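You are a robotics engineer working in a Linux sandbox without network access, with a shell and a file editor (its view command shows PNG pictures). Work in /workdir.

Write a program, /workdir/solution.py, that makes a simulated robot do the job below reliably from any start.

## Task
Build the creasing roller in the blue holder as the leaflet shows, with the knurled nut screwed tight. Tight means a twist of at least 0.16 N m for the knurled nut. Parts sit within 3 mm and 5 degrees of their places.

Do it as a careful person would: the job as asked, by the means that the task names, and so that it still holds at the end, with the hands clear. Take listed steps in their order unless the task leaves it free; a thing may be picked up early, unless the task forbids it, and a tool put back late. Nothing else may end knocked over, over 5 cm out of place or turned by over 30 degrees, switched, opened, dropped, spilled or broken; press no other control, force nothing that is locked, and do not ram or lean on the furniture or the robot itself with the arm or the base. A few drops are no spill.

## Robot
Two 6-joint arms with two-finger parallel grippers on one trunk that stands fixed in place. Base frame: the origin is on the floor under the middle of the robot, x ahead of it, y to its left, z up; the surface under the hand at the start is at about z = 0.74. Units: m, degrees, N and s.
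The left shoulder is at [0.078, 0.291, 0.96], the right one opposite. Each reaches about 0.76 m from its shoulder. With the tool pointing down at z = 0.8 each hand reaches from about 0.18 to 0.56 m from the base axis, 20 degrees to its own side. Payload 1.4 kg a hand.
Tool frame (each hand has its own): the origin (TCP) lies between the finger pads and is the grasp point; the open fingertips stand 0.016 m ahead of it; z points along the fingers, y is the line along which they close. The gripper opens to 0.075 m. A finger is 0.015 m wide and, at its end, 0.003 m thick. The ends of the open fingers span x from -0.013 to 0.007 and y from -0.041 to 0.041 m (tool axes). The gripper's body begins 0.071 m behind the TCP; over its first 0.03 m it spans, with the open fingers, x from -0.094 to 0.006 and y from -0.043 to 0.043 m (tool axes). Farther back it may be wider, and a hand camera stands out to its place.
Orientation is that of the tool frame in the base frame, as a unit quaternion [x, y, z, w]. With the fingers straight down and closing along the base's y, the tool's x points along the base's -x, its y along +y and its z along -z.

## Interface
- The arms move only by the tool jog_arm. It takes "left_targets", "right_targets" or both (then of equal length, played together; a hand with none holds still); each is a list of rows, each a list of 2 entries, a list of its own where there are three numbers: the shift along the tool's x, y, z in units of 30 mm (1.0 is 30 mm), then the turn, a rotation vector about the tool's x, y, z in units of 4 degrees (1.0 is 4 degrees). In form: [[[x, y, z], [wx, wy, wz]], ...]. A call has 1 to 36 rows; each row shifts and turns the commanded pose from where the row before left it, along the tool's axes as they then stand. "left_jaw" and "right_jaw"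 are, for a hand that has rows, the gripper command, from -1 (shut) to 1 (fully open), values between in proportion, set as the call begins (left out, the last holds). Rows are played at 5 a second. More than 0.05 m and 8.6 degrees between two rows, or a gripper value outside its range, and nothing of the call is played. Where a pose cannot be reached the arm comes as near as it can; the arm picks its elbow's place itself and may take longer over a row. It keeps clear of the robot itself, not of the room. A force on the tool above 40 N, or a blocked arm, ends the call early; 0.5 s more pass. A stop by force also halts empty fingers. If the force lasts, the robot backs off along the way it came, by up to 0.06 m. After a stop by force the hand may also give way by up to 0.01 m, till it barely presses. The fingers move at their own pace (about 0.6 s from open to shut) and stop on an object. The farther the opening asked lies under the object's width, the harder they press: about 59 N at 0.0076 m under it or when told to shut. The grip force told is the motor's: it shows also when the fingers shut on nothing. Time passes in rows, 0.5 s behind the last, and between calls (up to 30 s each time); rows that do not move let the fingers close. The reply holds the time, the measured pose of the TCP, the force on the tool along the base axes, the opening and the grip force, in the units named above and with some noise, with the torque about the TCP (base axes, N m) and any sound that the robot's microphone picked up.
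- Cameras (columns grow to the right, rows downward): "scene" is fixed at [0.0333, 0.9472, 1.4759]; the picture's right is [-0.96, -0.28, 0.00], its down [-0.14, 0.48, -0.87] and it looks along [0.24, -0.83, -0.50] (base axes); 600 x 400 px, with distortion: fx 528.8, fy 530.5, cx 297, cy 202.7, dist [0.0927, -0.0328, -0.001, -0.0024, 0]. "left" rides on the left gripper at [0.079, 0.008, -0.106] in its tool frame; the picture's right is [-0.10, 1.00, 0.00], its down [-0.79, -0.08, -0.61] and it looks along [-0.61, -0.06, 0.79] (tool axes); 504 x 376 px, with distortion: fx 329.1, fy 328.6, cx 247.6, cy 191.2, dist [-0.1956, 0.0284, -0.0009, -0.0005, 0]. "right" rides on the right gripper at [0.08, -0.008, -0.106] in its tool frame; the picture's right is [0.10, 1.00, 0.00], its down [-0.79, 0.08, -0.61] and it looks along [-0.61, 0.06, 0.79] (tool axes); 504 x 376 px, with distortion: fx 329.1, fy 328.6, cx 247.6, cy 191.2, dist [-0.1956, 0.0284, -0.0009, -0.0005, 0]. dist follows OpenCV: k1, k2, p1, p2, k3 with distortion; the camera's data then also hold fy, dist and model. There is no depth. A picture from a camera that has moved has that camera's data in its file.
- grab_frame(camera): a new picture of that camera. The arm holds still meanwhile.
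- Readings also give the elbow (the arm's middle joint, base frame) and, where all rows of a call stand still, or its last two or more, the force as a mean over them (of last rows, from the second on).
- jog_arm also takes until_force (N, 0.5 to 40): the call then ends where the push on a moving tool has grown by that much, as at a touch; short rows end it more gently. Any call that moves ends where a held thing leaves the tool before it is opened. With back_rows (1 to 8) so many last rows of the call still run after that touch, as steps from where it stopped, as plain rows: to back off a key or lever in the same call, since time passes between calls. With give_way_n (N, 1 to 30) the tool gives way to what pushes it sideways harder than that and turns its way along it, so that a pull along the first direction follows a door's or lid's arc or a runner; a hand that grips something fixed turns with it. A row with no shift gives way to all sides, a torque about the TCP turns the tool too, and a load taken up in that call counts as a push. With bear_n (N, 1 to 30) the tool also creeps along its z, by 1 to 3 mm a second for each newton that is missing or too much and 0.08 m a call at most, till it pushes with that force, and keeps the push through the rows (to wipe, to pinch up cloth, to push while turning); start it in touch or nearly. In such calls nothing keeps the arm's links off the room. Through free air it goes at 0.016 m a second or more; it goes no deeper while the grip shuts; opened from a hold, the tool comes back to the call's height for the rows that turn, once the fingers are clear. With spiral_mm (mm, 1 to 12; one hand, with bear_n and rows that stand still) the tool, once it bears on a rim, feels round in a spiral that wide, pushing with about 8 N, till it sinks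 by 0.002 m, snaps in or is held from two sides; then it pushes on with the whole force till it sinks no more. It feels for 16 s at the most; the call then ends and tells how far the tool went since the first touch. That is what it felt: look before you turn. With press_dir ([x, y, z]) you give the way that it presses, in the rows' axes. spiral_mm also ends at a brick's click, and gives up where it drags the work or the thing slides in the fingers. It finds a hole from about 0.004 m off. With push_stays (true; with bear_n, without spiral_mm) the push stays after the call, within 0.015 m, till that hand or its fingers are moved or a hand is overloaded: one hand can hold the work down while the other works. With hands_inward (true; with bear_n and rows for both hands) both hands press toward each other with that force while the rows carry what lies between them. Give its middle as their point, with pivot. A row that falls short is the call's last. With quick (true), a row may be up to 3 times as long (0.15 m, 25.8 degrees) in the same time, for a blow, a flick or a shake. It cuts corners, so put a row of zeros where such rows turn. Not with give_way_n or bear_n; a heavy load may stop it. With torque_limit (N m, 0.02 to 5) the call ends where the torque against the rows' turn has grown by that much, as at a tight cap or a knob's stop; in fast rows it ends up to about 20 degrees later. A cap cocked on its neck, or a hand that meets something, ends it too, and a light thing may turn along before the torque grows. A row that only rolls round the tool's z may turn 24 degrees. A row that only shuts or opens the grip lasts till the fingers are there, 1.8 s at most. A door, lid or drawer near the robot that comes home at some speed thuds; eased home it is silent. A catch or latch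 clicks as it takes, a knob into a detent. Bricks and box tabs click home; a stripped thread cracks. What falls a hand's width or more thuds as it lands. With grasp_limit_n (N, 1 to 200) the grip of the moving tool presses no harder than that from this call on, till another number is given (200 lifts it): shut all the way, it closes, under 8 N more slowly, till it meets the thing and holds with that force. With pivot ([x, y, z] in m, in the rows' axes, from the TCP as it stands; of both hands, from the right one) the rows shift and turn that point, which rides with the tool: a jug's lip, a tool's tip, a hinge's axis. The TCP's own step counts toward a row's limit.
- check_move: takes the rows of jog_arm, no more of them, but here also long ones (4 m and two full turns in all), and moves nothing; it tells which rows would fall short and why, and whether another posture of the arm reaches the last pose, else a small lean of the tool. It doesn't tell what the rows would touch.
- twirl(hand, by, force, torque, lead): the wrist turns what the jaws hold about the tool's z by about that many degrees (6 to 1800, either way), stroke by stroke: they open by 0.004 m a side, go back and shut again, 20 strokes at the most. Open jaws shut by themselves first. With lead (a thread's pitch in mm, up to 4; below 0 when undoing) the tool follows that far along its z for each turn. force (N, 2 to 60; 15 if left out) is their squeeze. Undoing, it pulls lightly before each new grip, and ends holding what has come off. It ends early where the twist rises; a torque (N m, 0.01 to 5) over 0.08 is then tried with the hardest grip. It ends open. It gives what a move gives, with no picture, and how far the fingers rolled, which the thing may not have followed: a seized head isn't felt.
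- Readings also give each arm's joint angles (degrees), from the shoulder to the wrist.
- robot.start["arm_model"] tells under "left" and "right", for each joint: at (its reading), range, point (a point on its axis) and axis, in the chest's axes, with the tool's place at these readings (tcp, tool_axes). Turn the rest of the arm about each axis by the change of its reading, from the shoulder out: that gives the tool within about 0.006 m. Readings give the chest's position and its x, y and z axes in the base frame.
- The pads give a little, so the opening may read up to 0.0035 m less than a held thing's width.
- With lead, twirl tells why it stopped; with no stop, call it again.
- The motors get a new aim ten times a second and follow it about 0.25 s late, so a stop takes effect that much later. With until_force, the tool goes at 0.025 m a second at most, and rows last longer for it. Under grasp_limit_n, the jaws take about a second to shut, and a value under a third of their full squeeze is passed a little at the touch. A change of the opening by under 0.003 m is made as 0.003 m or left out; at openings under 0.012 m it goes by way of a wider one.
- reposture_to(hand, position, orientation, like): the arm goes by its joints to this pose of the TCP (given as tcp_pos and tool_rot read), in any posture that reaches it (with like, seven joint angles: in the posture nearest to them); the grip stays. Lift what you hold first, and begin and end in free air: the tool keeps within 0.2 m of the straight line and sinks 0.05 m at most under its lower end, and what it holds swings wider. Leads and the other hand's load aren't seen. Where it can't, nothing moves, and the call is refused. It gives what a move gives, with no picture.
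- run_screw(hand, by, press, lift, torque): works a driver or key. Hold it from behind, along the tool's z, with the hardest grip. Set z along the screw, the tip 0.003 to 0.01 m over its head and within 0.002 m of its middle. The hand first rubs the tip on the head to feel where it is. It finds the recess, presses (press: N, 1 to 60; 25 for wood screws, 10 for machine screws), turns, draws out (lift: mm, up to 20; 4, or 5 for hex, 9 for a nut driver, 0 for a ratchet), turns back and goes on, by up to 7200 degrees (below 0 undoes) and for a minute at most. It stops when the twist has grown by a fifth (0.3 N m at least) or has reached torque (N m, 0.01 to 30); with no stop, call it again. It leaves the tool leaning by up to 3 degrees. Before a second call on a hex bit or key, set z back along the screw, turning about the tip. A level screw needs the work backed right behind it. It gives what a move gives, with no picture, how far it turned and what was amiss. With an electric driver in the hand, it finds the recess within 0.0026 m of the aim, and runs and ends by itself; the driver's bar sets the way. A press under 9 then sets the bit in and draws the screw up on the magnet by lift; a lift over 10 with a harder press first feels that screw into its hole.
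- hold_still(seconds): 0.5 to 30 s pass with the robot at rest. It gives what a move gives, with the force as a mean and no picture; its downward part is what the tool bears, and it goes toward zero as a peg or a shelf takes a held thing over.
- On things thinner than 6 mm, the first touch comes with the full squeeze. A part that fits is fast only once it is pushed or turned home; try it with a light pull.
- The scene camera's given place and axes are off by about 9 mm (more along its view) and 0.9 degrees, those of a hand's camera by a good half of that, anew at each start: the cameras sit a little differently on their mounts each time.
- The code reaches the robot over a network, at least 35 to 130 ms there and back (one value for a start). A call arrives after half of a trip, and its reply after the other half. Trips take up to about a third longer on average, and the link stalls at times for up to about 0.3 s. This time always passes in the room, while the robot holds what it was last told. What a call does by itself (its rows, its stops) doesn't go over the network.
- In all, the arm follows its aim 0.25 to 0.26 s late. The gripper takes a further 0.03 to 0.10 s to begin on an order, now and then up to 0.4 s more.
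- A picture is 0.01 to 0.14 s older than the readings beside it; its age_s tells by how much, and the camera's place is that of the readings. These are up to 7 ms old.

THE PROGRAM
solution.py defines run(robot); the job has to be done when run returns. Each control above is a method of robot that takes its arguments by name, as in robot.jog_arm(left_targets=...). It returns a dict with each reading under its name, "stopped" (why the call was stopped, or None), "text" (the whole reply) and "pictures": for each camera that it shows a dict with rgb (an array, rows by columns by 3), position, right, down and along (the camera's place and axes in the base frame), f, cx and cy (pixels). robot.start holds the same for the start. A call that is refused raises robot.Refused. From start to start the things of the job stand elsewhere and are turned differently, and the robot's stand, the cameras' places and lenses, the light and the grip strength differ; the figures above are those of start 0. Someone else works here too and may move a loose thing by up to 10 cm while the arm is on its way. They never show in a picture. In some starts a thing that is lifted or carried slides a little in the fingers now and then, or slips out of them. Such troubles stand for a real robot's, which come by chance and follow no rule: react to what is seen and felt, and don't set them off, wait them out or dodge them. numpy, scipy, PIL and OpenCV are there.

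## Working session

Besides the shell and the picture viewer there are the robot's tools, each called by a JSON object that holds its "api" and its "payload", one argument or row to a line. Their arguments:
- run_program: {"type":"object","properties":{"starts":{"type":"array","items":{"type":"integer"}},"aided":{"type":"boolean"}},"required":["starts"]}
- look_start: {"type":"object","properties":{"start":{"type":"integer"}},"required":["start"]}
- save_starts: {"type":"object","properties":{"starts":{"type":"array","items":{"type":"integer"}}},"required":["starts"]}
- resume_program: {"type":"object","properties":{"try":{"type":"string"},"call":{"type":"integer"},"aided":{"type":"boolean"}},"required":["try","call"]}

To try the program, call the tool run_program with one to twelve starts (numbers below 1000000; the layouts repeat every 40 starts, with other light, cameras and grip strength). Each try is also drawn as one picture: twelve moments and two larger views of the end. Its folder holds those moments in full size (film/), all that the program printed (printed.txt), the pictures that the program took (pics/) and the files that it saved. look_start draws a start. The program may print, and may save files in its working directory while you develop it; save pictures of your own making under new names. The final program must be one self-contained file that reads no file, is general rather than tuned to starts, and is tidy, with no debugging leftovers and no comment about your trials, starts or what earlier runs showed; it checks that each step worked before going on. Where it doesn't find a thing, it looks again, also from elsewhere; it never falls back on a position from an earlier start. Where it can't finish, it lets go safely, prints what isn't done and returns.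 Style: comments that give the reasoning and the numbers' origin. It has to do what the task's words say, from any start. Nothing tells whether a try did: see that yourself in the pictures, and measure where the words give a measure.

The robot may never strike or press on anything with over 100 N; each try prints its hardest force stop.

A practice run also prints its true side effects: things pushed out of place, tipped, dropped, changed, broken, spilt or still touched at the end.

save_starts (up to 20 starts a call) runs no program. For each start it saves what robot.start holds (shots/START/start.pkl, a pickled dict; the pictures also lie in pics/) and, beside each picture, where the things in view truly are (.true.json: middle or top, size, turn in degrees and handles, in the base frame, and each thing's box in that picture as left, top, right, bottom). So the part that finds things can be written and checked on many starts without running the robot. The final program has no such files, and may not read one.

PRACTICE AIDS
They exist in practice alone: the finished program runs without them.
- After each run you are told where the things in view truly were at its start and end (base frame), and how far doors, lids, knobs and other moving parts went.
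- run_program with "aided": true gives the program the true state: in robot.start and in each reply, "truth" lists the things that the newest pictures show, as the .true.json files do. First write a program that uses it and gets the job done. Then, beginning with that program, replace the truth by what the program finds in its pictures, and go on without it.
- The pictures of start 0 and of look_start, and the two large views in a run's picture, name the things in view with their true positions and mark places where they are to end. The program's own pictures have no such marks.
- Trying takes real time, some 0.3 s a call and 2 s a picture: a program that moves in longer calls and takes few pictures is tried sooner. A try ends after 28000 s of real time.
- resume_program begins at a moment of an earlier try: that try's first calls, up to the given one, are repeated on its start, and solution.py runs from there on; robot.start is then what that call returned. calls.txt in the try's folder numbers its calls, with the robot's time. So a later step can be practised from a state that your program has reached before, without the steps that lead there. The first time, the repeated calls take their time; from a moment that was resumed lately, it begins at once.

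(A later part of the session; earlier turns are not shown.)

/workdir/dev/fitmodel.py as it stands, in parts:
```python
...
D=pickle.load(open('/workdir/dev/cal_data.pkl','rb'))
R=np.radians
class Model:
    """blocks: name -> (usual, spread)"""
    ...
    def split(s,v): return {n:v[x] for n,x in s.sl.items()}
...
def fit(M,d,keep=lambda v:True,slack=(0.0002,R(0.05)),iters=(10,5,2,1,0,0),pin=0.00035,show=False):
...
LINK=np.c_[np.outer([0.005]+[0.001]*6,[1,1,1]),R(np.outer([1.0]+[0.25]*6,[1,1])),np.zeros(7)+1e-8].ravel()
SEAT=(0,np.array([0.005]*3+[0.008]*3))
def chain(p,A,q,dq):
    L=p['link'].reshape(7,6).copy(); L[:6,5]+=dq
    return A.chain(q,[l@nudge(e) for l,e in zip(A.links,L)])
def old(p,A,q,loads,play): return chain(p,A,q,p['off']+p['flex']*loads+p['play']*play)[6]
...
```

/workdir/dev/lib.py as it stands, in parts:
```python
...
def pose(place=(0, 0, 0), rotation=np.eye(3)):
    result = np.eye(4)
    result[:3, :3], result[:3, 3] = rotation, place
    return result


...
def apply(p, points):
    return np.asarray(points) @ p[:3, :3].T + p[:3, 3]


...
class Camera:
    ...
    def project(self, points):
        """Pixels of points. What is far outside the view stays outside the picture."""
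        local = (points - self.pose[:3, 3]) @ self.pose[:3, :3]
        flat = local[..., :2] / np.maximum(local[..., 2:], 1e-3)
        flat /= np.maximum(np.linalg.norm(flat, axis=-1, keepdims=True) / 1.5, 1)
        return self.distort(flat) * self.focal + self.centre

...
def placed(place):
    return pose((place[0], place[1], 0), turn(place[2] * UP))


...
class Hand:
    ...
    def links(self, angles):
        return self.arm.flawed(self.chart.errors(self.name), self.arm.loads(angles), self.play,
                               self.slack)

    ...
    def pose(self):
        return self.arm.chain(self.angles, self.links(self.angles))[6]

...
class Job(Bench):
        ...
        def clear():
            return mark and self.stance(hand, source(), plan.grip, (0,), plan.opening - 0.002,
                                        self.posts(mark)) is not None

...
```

```bash
cd /tmp; cat > f5.py <<'E'
import sys; sys.path.insert(0,'/workdir/dev')
from fitmodel import *
from scipy.optimize import least_squares
L3=LINK.copy(); L3[:3]=0.002
for i in range(1,7): L3[6*i:6*i+3]=1e-8; L3[6*i+3:6*i+5]=1e-8
def fn(p,A,q,loads,play): return pose(p['mmc'])@old(p,A,q,loads,play)
M=Model(dict(link=(0,L3),mmc=(0,np.full(3,0.03)),off=(0,R([.6,.4,.4,3,3,3])),flex=(R([0,0.04,0.03,0.35,1.25,0]),R([1e-7,0.05,0.05,0.15,0.3,1e-7])),play=(R([-0.11,-0.02,-0.01,0,-0.04,-0.02]),R([0.06]+[1e-7]*5)),seat=SEAT),fn)
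for k in sys.argv[1:]:
    d=D[k]; F=fit(M,d,lambda v:v[1][2]>R(62)); x=F['x']
    keys=sorted({o[0] for v in d['data'] for o in v[4]}); ki={kk:2*M.n+3*i for i,kk in enumerate(keys)}
    for a,o in F['off'].items():
        A=F['arms'][a]; v=x[o:o+M.n]; p=M.split(v); c=p['mmc']+A.links[0][:3,:3]@v[:3]; out=[]
        for (n,q,play,cam,obs),ld in zip(d['data'],F['loads']):
            if n!=a or q[2]>R(62): continue
            fr=A.chain(q); ax=fr[1,:3,2]; u=fr[3,:3,3]-fr[1,:3,3]; u-=ax*(u@ax); r0=np.linalg.norm(u); u/=r0; t=np.cross(ax,u)
            c0=M.cam(v,A,q,ld,play); pts=np.vstack([apply(placed(x[ki[o[0]]:ki[o[0]]+3]),o[1]) for o in obs]); px,nm,sg=(np.concatenate([o[k] for o in obs]) for k in (2,3,4))
            def res(z): cam.pose=pose(z[0]*u*1e-3+z[1]*t*1e-3)@c0; return np.r_[((px-cam.project(pts))*nm).sum(1)/sg,z[1]/0.5]
            z=least_squares(res,[0.,0.],loss='soft_l1').x
            out.append((np.degrees(q[2]),c@u*1e3,z[0]))
        print(k,a[0],'off',np.degrees(p['off']).round(1).tolist(),'c',(c*1e3).round(1).tolist(),'\n     ',' '.join('%d:(%.0f)%.1f'%o for o in sorted(out,reverse=True)[::1+len(out)//14]),flush=True)
E
(python3 f5.py 20 1 10 102 103 104 > o1.txt &  python3 f5.py 106 109 111 113 115 7 > o2.txt; wait); cat o1.txt o2.txt
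```

```text
20 l off [0.1, 0.3, 0.4, -2.1, -0.3, -1.7] c [-4.8, -0.1, 2.5] 
      60:(-2)0.2 59:(-2)-0.1 57:(-2)-0.1 57:(-2)-0.0 55:(-2)0.0 55:(-2)0.2 52:(-2)-0.1 51:(-2)-0.1 49:(-2)0.0 49:(-2)-0.0 45:(-2)0.1 41:(-3)-0.2 34:(-3)-0.6
20 r off [0.9, 0.5, -0.3, 7.1, 0.2, 0.5] c [30.4, -4.6, -4.8] 
      61:(10)0.5 59:(10)-0.1 57:(24)-2.7 55:(10)-0.1 52:(10)0.7 50:(10)0.6 48:(10)0.5 43:(10)1.5 38:(24)-5.3 35:(24)-17.8 33:(23)-17.3
1 l off [-0.7, 0.3, 0.0, 0.6, -1.9, -5.9] c [3.0, -1.9, 0.3] 
      58:(3)0.0 55:(3)0.3 42:(3)-0.3 37:(3)-1.0 32:(3)-0.5 20:(3)-1.8
1 r off [-0.3, 0.0, 0.4, -0.2, -1.3, 1.4] c [0.8, -3.1, 2.0] 
      54:(-0)-0.4 48:(-0)-0.7 38:(-0)-9.1 36:(-0)-1.0 36:(-0)-0.9 23:(-0)-1.0
10 l off [-0.2, 0.0, -0.1, 1.9, -1.5, -2.6] c [8.2, 1.0, -0.6] 
      51:(5)-1.0 43:(5)-1.4
10 r off [-0.7, -0.1, 0.2, -0.5, -2.0, 1.9] c [-0.8, -3.3, 0.2] 
      53:(-2)-0.9 52:(-2)-0.1 48:(-2)0.1 41:(-2)-0.8 40:(-2)-0.9 38:(-2)-0.5 27:(-2)-0.2 26:(-2)-1.0 24:(-2)-1.5
102 l off [0.0, 0.1, 0.0, -1.7, -0.0, 6.5] c [-5.7, 5.1, 2.0] 
      
102 r off [-0.7, -0.4, -0.2, 2.2, -2.2, 0.8] c [7.8, -3.6, -1.7] 
      58:(2)-0.3 49:(2)-0.2 43:(2)-0.2 36:(2)-0.1 32:(2)-0.3 25:(2)-0.9 24:(2)-1.3
103 l off [-0.0, -0.2, 0.1, 0.3, -0.3, -0.8] c [3.3, 0.8, -1.0] 
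      57:(1)-0.3 49:(1)-0.2 43:(1)-0.1 37:(1)-0.1 31:(1)-0.2 26:(1)-0.5 22:(1)-0.6
103 r off [-0.8, -0.2, -0.1, -2.3, -2.6, 5.4] c [-9.2, -5.8, 3.7] 
      57:(-8)-0.4 50:(-8)-0.5 42:(-8)-0.8 39:(-8)-1.2 30:(-8)-2.0 28:(-8)-2.4 21:(-8)-4.1
104 l off [0.1, 0.0, 0.1, -3.1, 0.2, 2.2] c [-11.5, 2.1, 4.6] 
      58:(-7)-0.5 51:(-7)-0.6 43:(-7)-0.7
104 r off [0.3, -0.5, -0.3, 3.3, 0.6, 4.0] c [13.6, -2.3, -5.0] 
      57:(5)0.7
106 l off [0.3, 0.0, 0.1, -4.1, 0.7, 0.1] c [-16.7, 1.6, 4.9] 
      58:(-10)-1.3 48:(-10)-2.0 44:(-10)-1.0 35:(-10)-0.3 31:(-10)-0.5 30:(-10)-1.6 18:(-10)-3.5
106 r off [-0.2, -0.2, 0.1, 0.3, -0.4, -5.1] c [3.1, 2.8, -3.4] 
      57:(2)-0.1 50:(2)0.2 43:(2)-0.2 37:(2)0.2 30:(2)-0.4 29:(2)-0.4 20:(2)-0.9
109 l off [-0.3, -0.0, -0.3, 3.0, -1.0, -0.0] c [11.5, 1.2, -3.2] 
      59:(5)0.2 49:(5)0.3 41:(5)-0.0
109 r off [-0.5, 0.1, 0.0, -2.2, -1.3, -3.2] c [-7.9, 2.2, 0.6] 
      59:(-4)-0.4 50:(-4)-0.4 44:(-4)-0.2 37:(-4)-0.7 30:(-4)-1.0 23:(-4)-0.7 19:(-4)-0.5
111 l off [0.1, 0.1, -0.1, -3.7, 0.3, 2.9] c [-15.5, 2.9, 2.7] 
      57:(-11)-0.1 50:(-11)-0.7 42:(-11)-0.5 36:(-11)-1.2 33:(-11)-1.9 20:(-12)-6.8 19:(-11)-3.8
111 r off [-0.0, -0.2, -0.4, 3.4, 0.1, -2.1] c [13.3, 0.6, -4.4] 
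      58:(7)0.1 49:(7)0.1 41:(7)-0.2
113 l off [0.2, 0.1, -0.1, 1.3, 0.4, 1.4] c [6.1, 1.5, -1.1] 
      58:(3)-0.1 49:(3)-0.3 41:(3)0.3 38:(3)0.4 30:(3)0.7 27:(3)-0.2 26:(3)-0.2
113 r off [-0.8, -0.0, -0.0, -3.6, -3.1, 0.4] c [-14.7, -4.2, 1.6] 
      57:(-11)-1.7 49:(-11)-1.9 40:(-11)-2.2 37:(-11)-3.0 31:(-11)-3.0 26:(-11)-5.3 19:(-11)-4.0
115 l off [0.4, 0.2, 0.1, 1.1, 1.6, -1.9] c [6.2, -2.7, 0.4] 
      57:(6)-0.3 50:(6)-0.1 42:(6)-0.5 37:(6)-0.7 32:(6)-1.6 30:(6)-1.5 18:(6)-5.9
115 r off [0.1, -0.1, -0.2, -0.4, 0.4, -1.5] c [-2.3, 0.9, -2.1] 
      
7 l off [-0.4, 0.0, -0.1, -1.6, -1.1, 1.3] c [-6.2, 2.5, 1.3] 
      
7 r off [0.2, -0.2, -0.3, -1.7, 1.2, -0.0] c [-8.1, 1.9, 0.4] 
      
```

```bash
cd /tmp; cat > f6.py <<'E'
import sys; sys.path.insert(0,'/workdir/dev')
from fitmodel import *
def jac(A,q):
    F=A.chain(q); ax=F[:6,:3,2]; return np.hstack([np.cross(ax,F[6,:3,3]-F[:6,:3,3]),ax]).T
cache={}
def gainm(A,q,lam):
    k=(id(A),q.tobytes(),lam)
    if k not in cache: J=jac(A,q); cache[k]=(J.T@np.linalg.inv(J@J.T+lam**2*np.eye(6)))[:,:3]
    return cache[k]
def make(base,links,lam=0.01,mode='fwd'):
    L=LINK.copy().reshape(7,6)
    if not links: L[1:]=1e-8
    L[0,:3]=0.002 if base&1 else 1e-8
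    if not base&2: L[0,3:]=1e-8
    def fn(p,A,q,loads,play):
        c=p['mmc']+np.array([0.246*p['off'][3],0,0])
        if mode=='shift': return pose(c)@old(p,A,q,loads,play)
        return old(p,A,q+gainm(A,q,lam)@c,loads,play)
    return Model(dict(link=(0,L.ravel()),mmc=(0,np.full(3,0.006)),off=(0,R([.6,.5,.5,3,3,3])),flex=(R([0,0.04,0.03,0.35,1.25,0]),R([1e-7,0.05,0.05,0.15,0.3,1e-7])),play=(R([-0.11,-0.02,-0.01,0,-0.04,-0.02]),R([0.06]+[0.03]*4+[1e-7])),seat=SEAT),fn)
if __name__=='__main__':
  for k in sys.argv[1].split(','):
    out=[]
    for a in sys.argv[2:]:
        M=eval('make(%s)'%a); cache.clear(); F=fit(M,D[k],iters=(30,10,5,2,1,0,0)); out.append('%5.0f/%.2f'%(F['ev'],np.median(F['raw'])))
    print(k,*out,flush=True)
E
A="3,0,0.01,'shift' 3,0 3,1 0,0 1,0 2,0 3,0,0.02 3,0,0.005"
(timeout 570 python3 f6.py 20,102,103,104,106 $A > o1.txt &  timeout 570 python3 f6.py 1,10,109,111,113,115 $A > o2.txt; wait); echo $A; cat o1.txt o2.txt
```

```text
3,0,0.01,'shift' 3,0 3,1 0,0 1,0 2,0 3,0,0.02 3,0,0.005
20  3077/0.33  1677/0.29  1690/0.28  2529/0.46  2448/0.40  1692/0.31  1751/0.31  1673/0.29
102   549/0.23   548/0.23   555/0.18   616/0.29   618/0.30   546/0.23   548/0.24   548/0.23
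103   641/0.25   649/0.22   652/0.18   660/0.27   707/0.26   598/0.22   649/0.22   609/0.23
104   518/0.22   516/0.20   527/0.20   596/0.34   597/0.34   515/0.20   516/0.20   516/0.20
106   616/0.32   593/0.23   637/0.22   816/0.44   835/0.37   589/0.23   646/0.29   612/0.26
1  1039/0.33  1015/0.31  1045/0.29  1298/0.48  1295/0.46  1011/0.32  1014/0.31  1017/0.31
10  1028/0.34  1027/0.32  1004/0.25  1137/0.38  1134/0.38  1025/0.33  1028/0.33  1027/0.32
109   530/0.27   533/0.25   550/0.22   809/0.46   805/0.45   532/0.26   539/0.27   536/0.26
111   647/0.30   655/0.25   637/0.23   623/0.34   721/0.37   539/0.28   655/0.25   584/0.31
113   689/0.33   733/0.31   690/0.24   793/0.36   865/0.39   653/0.30   724/0.31   696/0.31
115   648/0.25   559/0.22   573/0.17   646/0.31   643/0.31   556/0.22   568/0.25   564/0.23
```

```bash
cd /tmp; cat > f7.py <<'E'
from f6 import *
out={}
for k in sys.argv[1].split(','):
    M=make(2,0); cache.clear(); F=fit(M,D[k],iters=(30,10,5,2,1,0,0))
    for a,o in F['off'].items():
        A=F['arms'][a]; v=F['x'][o:o+M.n]; p=M.split(v); c=p['mmc']+np.array([0.246*p['off'][3],0,0]); sd=M.split(F['sd'][o:o+M.n])
        print('%3s'%k,a[0],'off',np.degrees(p['off']).round(1),'c',(c*1e3).round(1),'+-',(sd['mmc']*1e3).round(1),'rot',(A.links[0][:3,:3]@v[3:6]*57.3).round(1)[:2],'flex',np.degrees(p['flex'])[1:5],'play',np.degrees(p['play'])[:5],'seat',(p['seat']*([1e3]*3+[57.3]*3)).round(1),flush=True)
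E
(python3 f7.py 20,102,103,104,106,7 > o1.txt &  python3 f7.py 1,10,109,111,113,115 > o2.txt; wait); cat o1.txt o2.txt
```

```text
 20 l off [-0.   0.3  0.4 -2.1 -0.3 -1.6] c [-5.2 -0.7  2.5] +- [0.7 0.4 0.8] rot [ 0.  -1.4] flex [0.06 0.07 0.48 1.29] play [-0.11 -0.02 -0.01 -0.02 -0.03] seat [-2.7 -6.3  0.9  0.1  0.1 -0.1]
 20 r off [ 0.8  0.9 -0.3  6.8  0.3  0.4] c [31.9 -3.9 -3.5] +- [0.8 0.4 1. ] rot [ 0.8 -1.2] flex [0.03 0.1  0.53 1.18] play [-0.13 -0.04 -0.   -0.03 -0.03] seat [-1.3 -2.8  8.3 -0.8  0.4 -0.1]
102 l off [ 0.   0.2  0.  -1.7 -0.1  6.5] c [-5.6  5.   2. ] +- [1.6 0.5 1.8] rot [-0. -1.] flex [0.05 0.03 0.32 1.19] play [-0.09 -0.01 -0.01 -0.   -0.04] seat [-8.8 -3.4 -9.8  0.3  0.1 -0.1]
102 r off [-0.6 -0.3 -0.2  2.2 -2.1  0.9] c [ 8.  -3.6 -1.8] +- [1.1 0.5 1.5] rot [-0.4 -0.4] flex [0.03 0.03 0.53 1.25] play [-0.11 -0.02 -0.   -0.01 -0.02] seat [ 2.1  1.2 -0.6  0.1  0.5 -0.4]
103 l off [ 0.1 -0.2  0.2  0.1 -0.3 -0.7] c [ 3.4  1.5 -0.4] +- [1.1 0.6 1.6] rot [ 0.2 -1. ] flex [0.06 0.07 0.32 0.99] play [-0.12 -0.01 -0.02 -0.01 -0.03] seat [ 3.9 -1.6  8.1 -0.3  0.4 -0.3]
103 r off [-0.8 -0.2 -0.1 -2.2 -2.6  5.5] c [-9.1 -6.1  3.4] +- [0.8 0.5 1.4] rot [-0.  -0.3] flex [0.05 0.03 0.39 1.46] play [-0.1  -0.01 -0.01  0.   -0.05] seat [-1.5 -4.6 11.4  0.4 -0.  -0.1]
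104 l off [ 0.2  0.1  0.  -2.9  0.2  2.3] c [-11.2   2.6   4.3] +- [1.4 0.6 1.7] rot [ 0.4 -0.7] flex [0.03 0.04 0.43 1.34] play [-0.12 -0.03 -0.01 -0.   -0.01] seat [-4.5 -1.6 -3.5 -0.2 -0.2  0.7]
104 r off [ 0.2 -0.5 -0.2  3.3  0.7  4. ] c [14.2 -2.  -4.8] +- [1.6 0.5 1.9] rot [-0.2 -0.8] flex [0.06 0.05 0.55 1.16] play [-0.11 -0.02  0.   -0.01 -0.04] seat [-2.7 -0.6 11.8  0.3 -0.1 -0.4]
106 l off [ 0.3 -0.1  0.1 -3.9  0.7  0.2] c [-15.4   1.2   4.1] +- [1.1 0.5 1.5] rot [ 0.4 -0.8] flex [0.05 0.04 0.29 1.48] play [-0.07 -0.01 -0.01 -0.   -0.03] seat [ 0.2  0.8  3.1 -0.1 -0.3 -0. ]
106 r off [-0.1 -0.1  0.1  0.1 -0.4 -5.1] c [ 2.9  2.4 -2.9] +- [1.2 0.5 1.5] rot [-0.2 -1.3] flex [0.05 0.07 0.45 1.12] play [-0.11 -0.02 -0.01 -0.   -0.04] seat [-5.1 -0.3 -0.1 -0.2 -0.3  0.1]
  7 l off [-0.4  0.  -0.1 -1.5 -1.2  1.3] c [-6.1  2.6  1.2] +- [2.  1.2 2.4] rot [ 0.1 -0.6] flex [0.04 0.02 0.31 1.26] play [-0.12 -0.01 -0.02 -0.   -0.05] seat [-0.7 -0.1  1.4 -0.1 -0.  -0.1]
  7 r off [ 0.2 -0.3 -0.4 -1.6  1.2 -0. ] c [-7.9  2.  -0. ] +- [1.9 0.6 2.1] rot [-0.4 -0.6] flex [0.05 0.02 0.43 1.27] play [-0.09 -0.03 -0.01 -0.01 -0.06] seat [-0.8  0.6 -1.7  0.1  0.2 -0.5]
  1 l off [-0.6  0.5 -0.1  0.7 -1.9 -5.9] c [ 2.9 -1.7  0.2] +- [0.5 0.4 0.5] rot [ 0.2 -1. ] flex [0.04 0.01 0.45 1.22] play [-0.06 -0.01  0.01 -0.02 -0.03] seat [ 1.4 -1.7 -6.2 -0.1 -0.1 -0.1]
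  1 r off [-0.2 -0.1  0.2  0.  -1.2  1.5] c [ 1.3 -3.7  0.6] +- [0.6 0.5 0.6] rot [-0.  -0.5] flex [0.03 0.03 0.5  1.42] play [-0.09 -0.01 -0.01 -0.   -0.04] seat [ 0.2 -0.7  9.  -0.5  0.3 -0.4]
 10 l off [-0.2  0.3 -0.3  2.  -1.5 -2.5] c [ 7.7  2.  -0.4] +- [0.9 0.5 0.8] rot [ 0.2 -0.8] flex [0.04 0.04 0.49 1.09] play [-0.09 -0.02 -0.   -0.01 -0.05] seat [ 3.3 -1.6 -3.1 -0.   0.5  0.1]
 10 r off [-0.7  0.1 -0.  -0.4 -2.   1.9] c [-1.3 -3.6  0.3] +- [0.4 0.4 0.5] rot [ 0.  -0.6] flex [ 0.05 -0.01  0.48  1.42] play [-0.09 -0.01 -0.   -0.01 -0.01] seat [ 2.3  2.   4.7 -1.1  0.8  0. ]
109 l off [-0.3  0.2 -0.2  2.9 -1.  -0. ] c [11.7  1.1 -2.3] +- [1.4 0.4 1.5] rot [ 0.6 -1.1] flex [0.05 0.02 0.33 1.15] play [-0.09 -0.02 -0.02 -0.02 -0.02] seat [ 1.  -1.7 -0.  -0.1 -0.1  0.1]
109 r off [-0.4  0.3 -0.2 -2.  -1.3 -3.2] c [-7.9  1.7 -0.4] +- [0.9 0.5 1.2] rot [-0.1 -1.3] flex [0.07 0.03 0.4  1.34] play [-0.07 -0.01 -0.01 -0.   -0.04] seat [  4.    2.3 -11.8   0.5   0.1  -0.2]
111 l off [ 0.1  0.2  0.2 -4.   0.3  3. ] c [-15.2   2.8   4.8] +- [0.8 0.6 1.4] rot [-0.1 -1. ] flex [0.06 0.04 0.27 1.25] play [-0.1  -0.01 -0.01 -0.01 -0.03] seat [-1.4  0.   8.6  0.3  0.3 -0. ]
111 r off [-0.  -0.2 -0.2  3.2  0.1 -2.1] c [14.1  0.9 -3.5] +- [1.6 0.6 1.9] rot [-0.2 -0.7] flex [0.06 0.04 0.47 1.35] play [-0.07 -0.02 -0.02 -0.   -0.02] seat [-5.5 -2.1 -8.5 -0.6  0.1  0.3]
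113 l off [ 0.2  0.3 -0.   1.1  0.5  1.4] c [ 6.   1.6 -0.4] +- [1.4 0.5 1.5] rot [-0.1 -1. ] flex [0.04 0.05 0.32 1.02] play [-0.11 -0.01 -0.02  0.01 -0.03] seat [-4.  -6.   6.8  0.1  0.4 -0.8]
113 r off [-0.7  0.2  0.2 -4.  -2.9  0.6] c [-13.7  -4.5   3.2] +- [0.7 0.5 1.3] rot [-0.3 -1.1] flex [0.04 0.07 0.48 1.52] play [-0.05 -0.04 -0.01 -0.01 -0.03] seat [ 4.4  1.5 -4.5  0.3  0.1  0.3]
115 l off [ 0.3  0.3  0.1  1.2  1.6 -2. ] c [ 5.8 -2.9  0.4] +- [1.  0.6 1.5] rot [-0.1 -1. ] flex [0.05 0.05 0.36 0.93] play [-0.11 -0.02 -0.01 -0.01 -0.04] seat [ 5.5  4.3  5.3  0.2  0.3 -0.1]
115 r off [ 0.1 -0.1 -0.2 -0.4  0.4 -1.5] c [-2.3  0.9 -2. ] +- [1.6 0.6 1.8] rot [ 0.2 -1. ] flex [0.06 0.03 0.42 1.24] play [-0.07 -0.03 -0.02 -0.   -0.04] seat [-0.5 -2.3  7.8  0.   0.1  0.3]
```

```bash
cd /workdir; wc -l src/*.py; cat dev/build.sh; cat dev/main.py; cat src/a_base.py
```

```text
  213 src/a_base.py
  364 src/b_vision.py
  187 src/c_map.py
  243 src/d_motion.py
  319 src/e_job.py
  361 src/f_steps.py
   26 src/z_dev.py
 1713 total
#!/bin/bash
cat /workdir/src/[a-z]_*.py > /workdir/dev/lib.py
import sys; sys.path.insert(0,'/workdir/dev')
import lib
from tap import *
def run(robot):
    robot=Tap(robot); lib.ROBOT[0]=robot
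    try: lib.run(robot)
    finally: robot.save()
"""Builds the creasing roller: spindle into the holder, six rings on, knurled nut tight."""
from collections import namedtuple
from functools import partial
from itertools import product

import cv2
import numpy as np
from scipy import ndimage

# ----------------------------------------------------------------------------------------
# The job. Sizes (m) and colours were measured on the parts; the order is the leaflet's.
# ----------------------------------------------------------------------------------------
TABLE = 0.74
Ring = namedtuple("Ring", "name tint radius bore height")
FEED_WHEEL = Ring("feed wheel", "black", 0.023, 0.0064, 0.018)
SHORT_SPACER = Ring("short spacer", "red", 0.013, 0.0064, 0.016)
CREASING_WHEEL = Ring("creasing wheel", "gold", 0.024, 0.0064, 0.014)
LONG_SPACER = Ring("long spacer", "pale", 0.013, 0.0064, 0.032)
COLLAR = Ring("steel collar", "pale", 0.016, 0.0064, 0.012)
NUT = Ring("knurled nut", "pale", 0.015, 0.00535, 0.015)
STACK = (FEED_WHEEL, SHORT_SPACER, CREASING_WHEEL, LONG_SPACER, CREASING_WHEEL, COLLAR)

Box = namedtuple("Box", "name tint half height")
HOLDER = Box("holder", "blue", 0.0298, 0.0337)
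BLOCK = Box("spindle block", "wood", 0.0349, 0.0297)
SOCKET = 0.0076                 # half the width of the holder's square socket

# The spindle, measured up from the end of its square foot.
FOOT, FLANGE, SHOULDER, TIP = 0.022, 0.028, 0.132, 0.1524
FLANGE_RADIUS, SHAFT_RADIUS, THREAD_RADIUS, END_RADIUS = 0.01285, 0.006, 0.0049, 0.00395
SPINDLE = Ring("spindle", "pale", FLANGE_RADIUS, 0.0, FLANGE)       # its foot and flange
PITCH = 0.0015
NUT_ENTRY = 0.0098              # so far the nut slides over the tip before its thread takes

WIDE = 0.075                    # the gripper's full opening
UP = np.array([0.0, 0.0, 1.0])


class Trouble(Exception):
    """A step that could not be done."""


class Slipped(Trouble):
    """What the fingers held has left them."""


# ----------------------------------------------------------------------------------------
# Poses are 4 x 4 matrices.
# ----------------------------------------------------------------------------------------
def turn(vector):
    return cv2.Rodrigues(np.asarray(vector, float))[0]


def turn_vector(rotation):
    return cv2.Rodrigues(np.ascontiguousarray(rotation))[0].ravel()


def pose(place=(0, 0, 0), rotation=np.eye(3)):
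    result = np.eye(4)
    result[:3, :3], result[:3, 3] = rotation, place
    return result


def squared(axes):
    """The rotation nearest to three rounded axes."""
    u, _, v = np.linalg.svd(np.transpose(axes))
    return u @ v


def inverse(p):
    return pose(-p[:3, :3].T @ p[:3, 3], p[:3, :3].T)


def apply(p, points):
    return np.asarray(points) @ p[:3, :3].T + p[:3, 3]


def nudge(six):
    """The pose of a shift and a rotation vector."""
    return pose(six[:3], turn(six[3:]))


def gap(a, b):
    """Shift and rotation vector, in base axes, that lead from pose a to pose b."""
    return np.concatenate([b[:3, 3] - a[:3, 3], turn_vector(b[:3, :3] @ a[:3, :3].T)])


def moved(p, six):
    return pose(p[:3, 3] + six[:3], turn(six[3:]) @ p[:3, :3])


def raised(p, height):
    return pose(height * UP) @ p


def spun(degrees, place=(0, 0, 0)):
    """An upright frame, turned about the vertical."""
    return pose(place, turn(np.radians(degrees) * UP))


def leaning(tilt):
    """Tool axes with the fingers pointing down and, by tilt degrees, along +x."""
    return turn([0, -np.radians(tilt), 0]) @ np.diag([-1.0, 1.0, -1.0])


def circle(radius, z=0.0, count=24):
    angle = np.arange(count) * 2 * np.pi / count
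    return np.stack([radius * np.cos(angle), radius * np.sin(angle), np.full(count, z)], 1)


def unit(vectors):
    return vectors / np.linalg.norm(vectors, axis=-1, keepdims=True)


def finger_corners(opening, side):
    """Hull of one finger in the tool frame: thin at its end, flaring toward the rail."""
    corners = np.array([(0.006, 0, 0.016), (0.006, 0.003, 0.016), (-0.006, 0, 0.016),
                        (-0.006, 0.003, 0.016), (0.006, -0.002, -0.065), (0.006, 0.026, -0.060),
                        (-0.085, -0.002, -0.060), (-0.085, 0.026, -0.060)])
    return (corners + (0, opening / 2, 0)) * (1, side, 1)


# ----------------------------------------------------------------------------------------
# An arm's kinematics, with the errors that lie between its readings and the truth.
# ----------------------------------------------------------------------------------------
class Kinematics:
    """Six joints and the tool as a chain of frames, each with its z along the joint's axis.

    The errors of an arm are 60 numbers: a small shift and turn of each of the 7 frames (the
    turn about z is the joint's zero error), the flex of each joint under its load, the play
    of each joint, and the camera's seat on the hand.
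    """
    FLEX, PLAY, SEAT, COUNT = slice(42, 48), slice(48, 54), slice(54, 60), 60
    # What each usually is and how far it may be from that (m, rad, rad per N m), as
    # measured on these arms. The wrist's zero errors reach some degrees.
    USUAL = np.concatenate([np.zeros(42), np.radians([0, 0.04, 0.03, 0.35, 1.25, 0]),
                            np.radians([-0.11, -0.02, -0.01, 0, -0.04, -0.02]), np.zeros(6)])
    SPREAD = np.concatenate([
        np.c_[np.outer([0.005] + [0.001] * 6, [1, 1, 1]),
              np.radians(np.outer([1.0] + [0.25] * 6, [1, 1])),
              np.radians([0.8, 0.8, 0.8, 2.2, 2.2, 2.5, 0.25])].ravel(),
        np.radians([0.05, 0.05, 0.05, 0.15, 0.3, 0.15]), np.radians([0.06] + [0.03] * 5),
        [0.005] * 3 + [0.008] * 3])
    # Rough masses (kg) between one frame and the next; only their pattern matters.
    MASSES = np.array([0.0, 1.2, 0.9, 0.4, 0.4, 0.7])

    def __init__(self, start, name):
        model, chest = start["arm_model"][name], np.array(start["chest position"])
        self.joints = [i for i, (low, high) in enumerate(model["range"]) if high > low]
        self.zero = np.radians(model["at"])[self.joints]
        self.low, self.high = np.radians(model["range"])[self.joints].T
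        frames = [np.eye(4)]
        for i in self.joints:
            z = unit(np.array(model["axis"][i]))
            x = unit(np.cross(z, np.eye(3)[np.argmin(abs(z))]))
            frames.append(pose(chest + model["point"][i], np.stack([x, np.cross(z, x), z], 1)))
        frames.append(pose(chest + model["tcp"], squared(model["tool_axes"])))
        self.links = [inverse(a) @ b for a, b in zip(frames, frames[1:])]
        self.shoulder = frames[1][:3, 3]
        self.seat = inverse(frames[-1]) @ Camera.place(start["pictures"][name])

    def chain(self, angles, links=None):
        """The frame in which each joint turns, and last the tool's."""
        frames, frame = [], np.eye(4)
        for i, link in enumerate(links or self.links):
            frame = frame @ link
            frames.append(frame)
            if i < 6:
                frame = frame @ pose(rotation=turn((angles[i] - self.zero[i]) * UP))
        return np.array(frames)

    def solve(self, target, angles, links=None):
        """Joint angles for a tool pose, found from a guess, and whether they reach it."""
        last = np.inf
        for _ in range(25):
            frames = self.chain(angles, links)
            miss = gap(frames[6], target) * (1, 1, 1, 0.2, 0.2, 0.2)
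            if miss @ miss < 1e-10 or abs(last - miss @ miss) < 1e-3 * miss @ miss:
                break
            last = miss @ miss
            axes, arms = frames[:6, :3, 2], frames[6, :3, 3] - frames[:6, :3, 3]
            slope = np.hstack([np.cross(axes, arms), 0.2 * axes])
            step = np.linalg.solve(slope @ slope.T + 1e-5 * np.eye(6), slope @ miss)
            angles = np.clip(angles + step * min(1, 0.5 / abs(step).max()), self.low, self.high)
        return angles, miss @ miss < 1e-8

    def loads(self, angles):
        """The torque of the arm's weight on each joint."""
        frames = self.chain(angles)
        places = frames[:, :3, 3]
        middles = (places[:-1] + places[1:]) / 2
        middles[5] = places[5] + 0.04 * frames[6, :3, 2]
        moments = [self.MASSES[j:] @ (middles[j:] - places[j]) for j in range(6)]
        return (frames[:6, :3, 2] * np.cross(moments, -9.81 * UP)).sum(1)

    def flawed(self, errors, loads, play, slack):
        """The links as they truly are."""
        local = errors[:42].reshape(7, 6).copy()
        local[:6, 5] += errors[self.FLEX] * loads + errors[self.PLAY] * play + slack
        return [link @ nudge(error) for link, error in zip(self.links, local)]

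    def camera(self, errors, view):
        """The camera's true pose, and how each error shifts and turns it (6 x 60)."""
        frames = self.chain(view.angles, self.flawed(errors, view.loads, view.play, view.slack))
        eye = frames[6] @ self.seat @ nudge(errors[self.SEAT])
        frames = np.concatenate([frames, [eye]])
        axes = frames[:, :3, :3].transpose(0, 2, 1)
        slope = np.zeros((8, 6, 6))
        slope[:, :3, :3] = slope[:, 3:, 3:] = axes
        slope[:, 3:, :3] = np.cross(axes, (eye[:3, 3] - frames[:, :3, 3])[:, None])
        joints = slope[:6, 5]
        return eye, np.vstack([*slope[:7], joints * view.loads[:, None],
                               joints * view.play[:, None], slope[7]]).T
```

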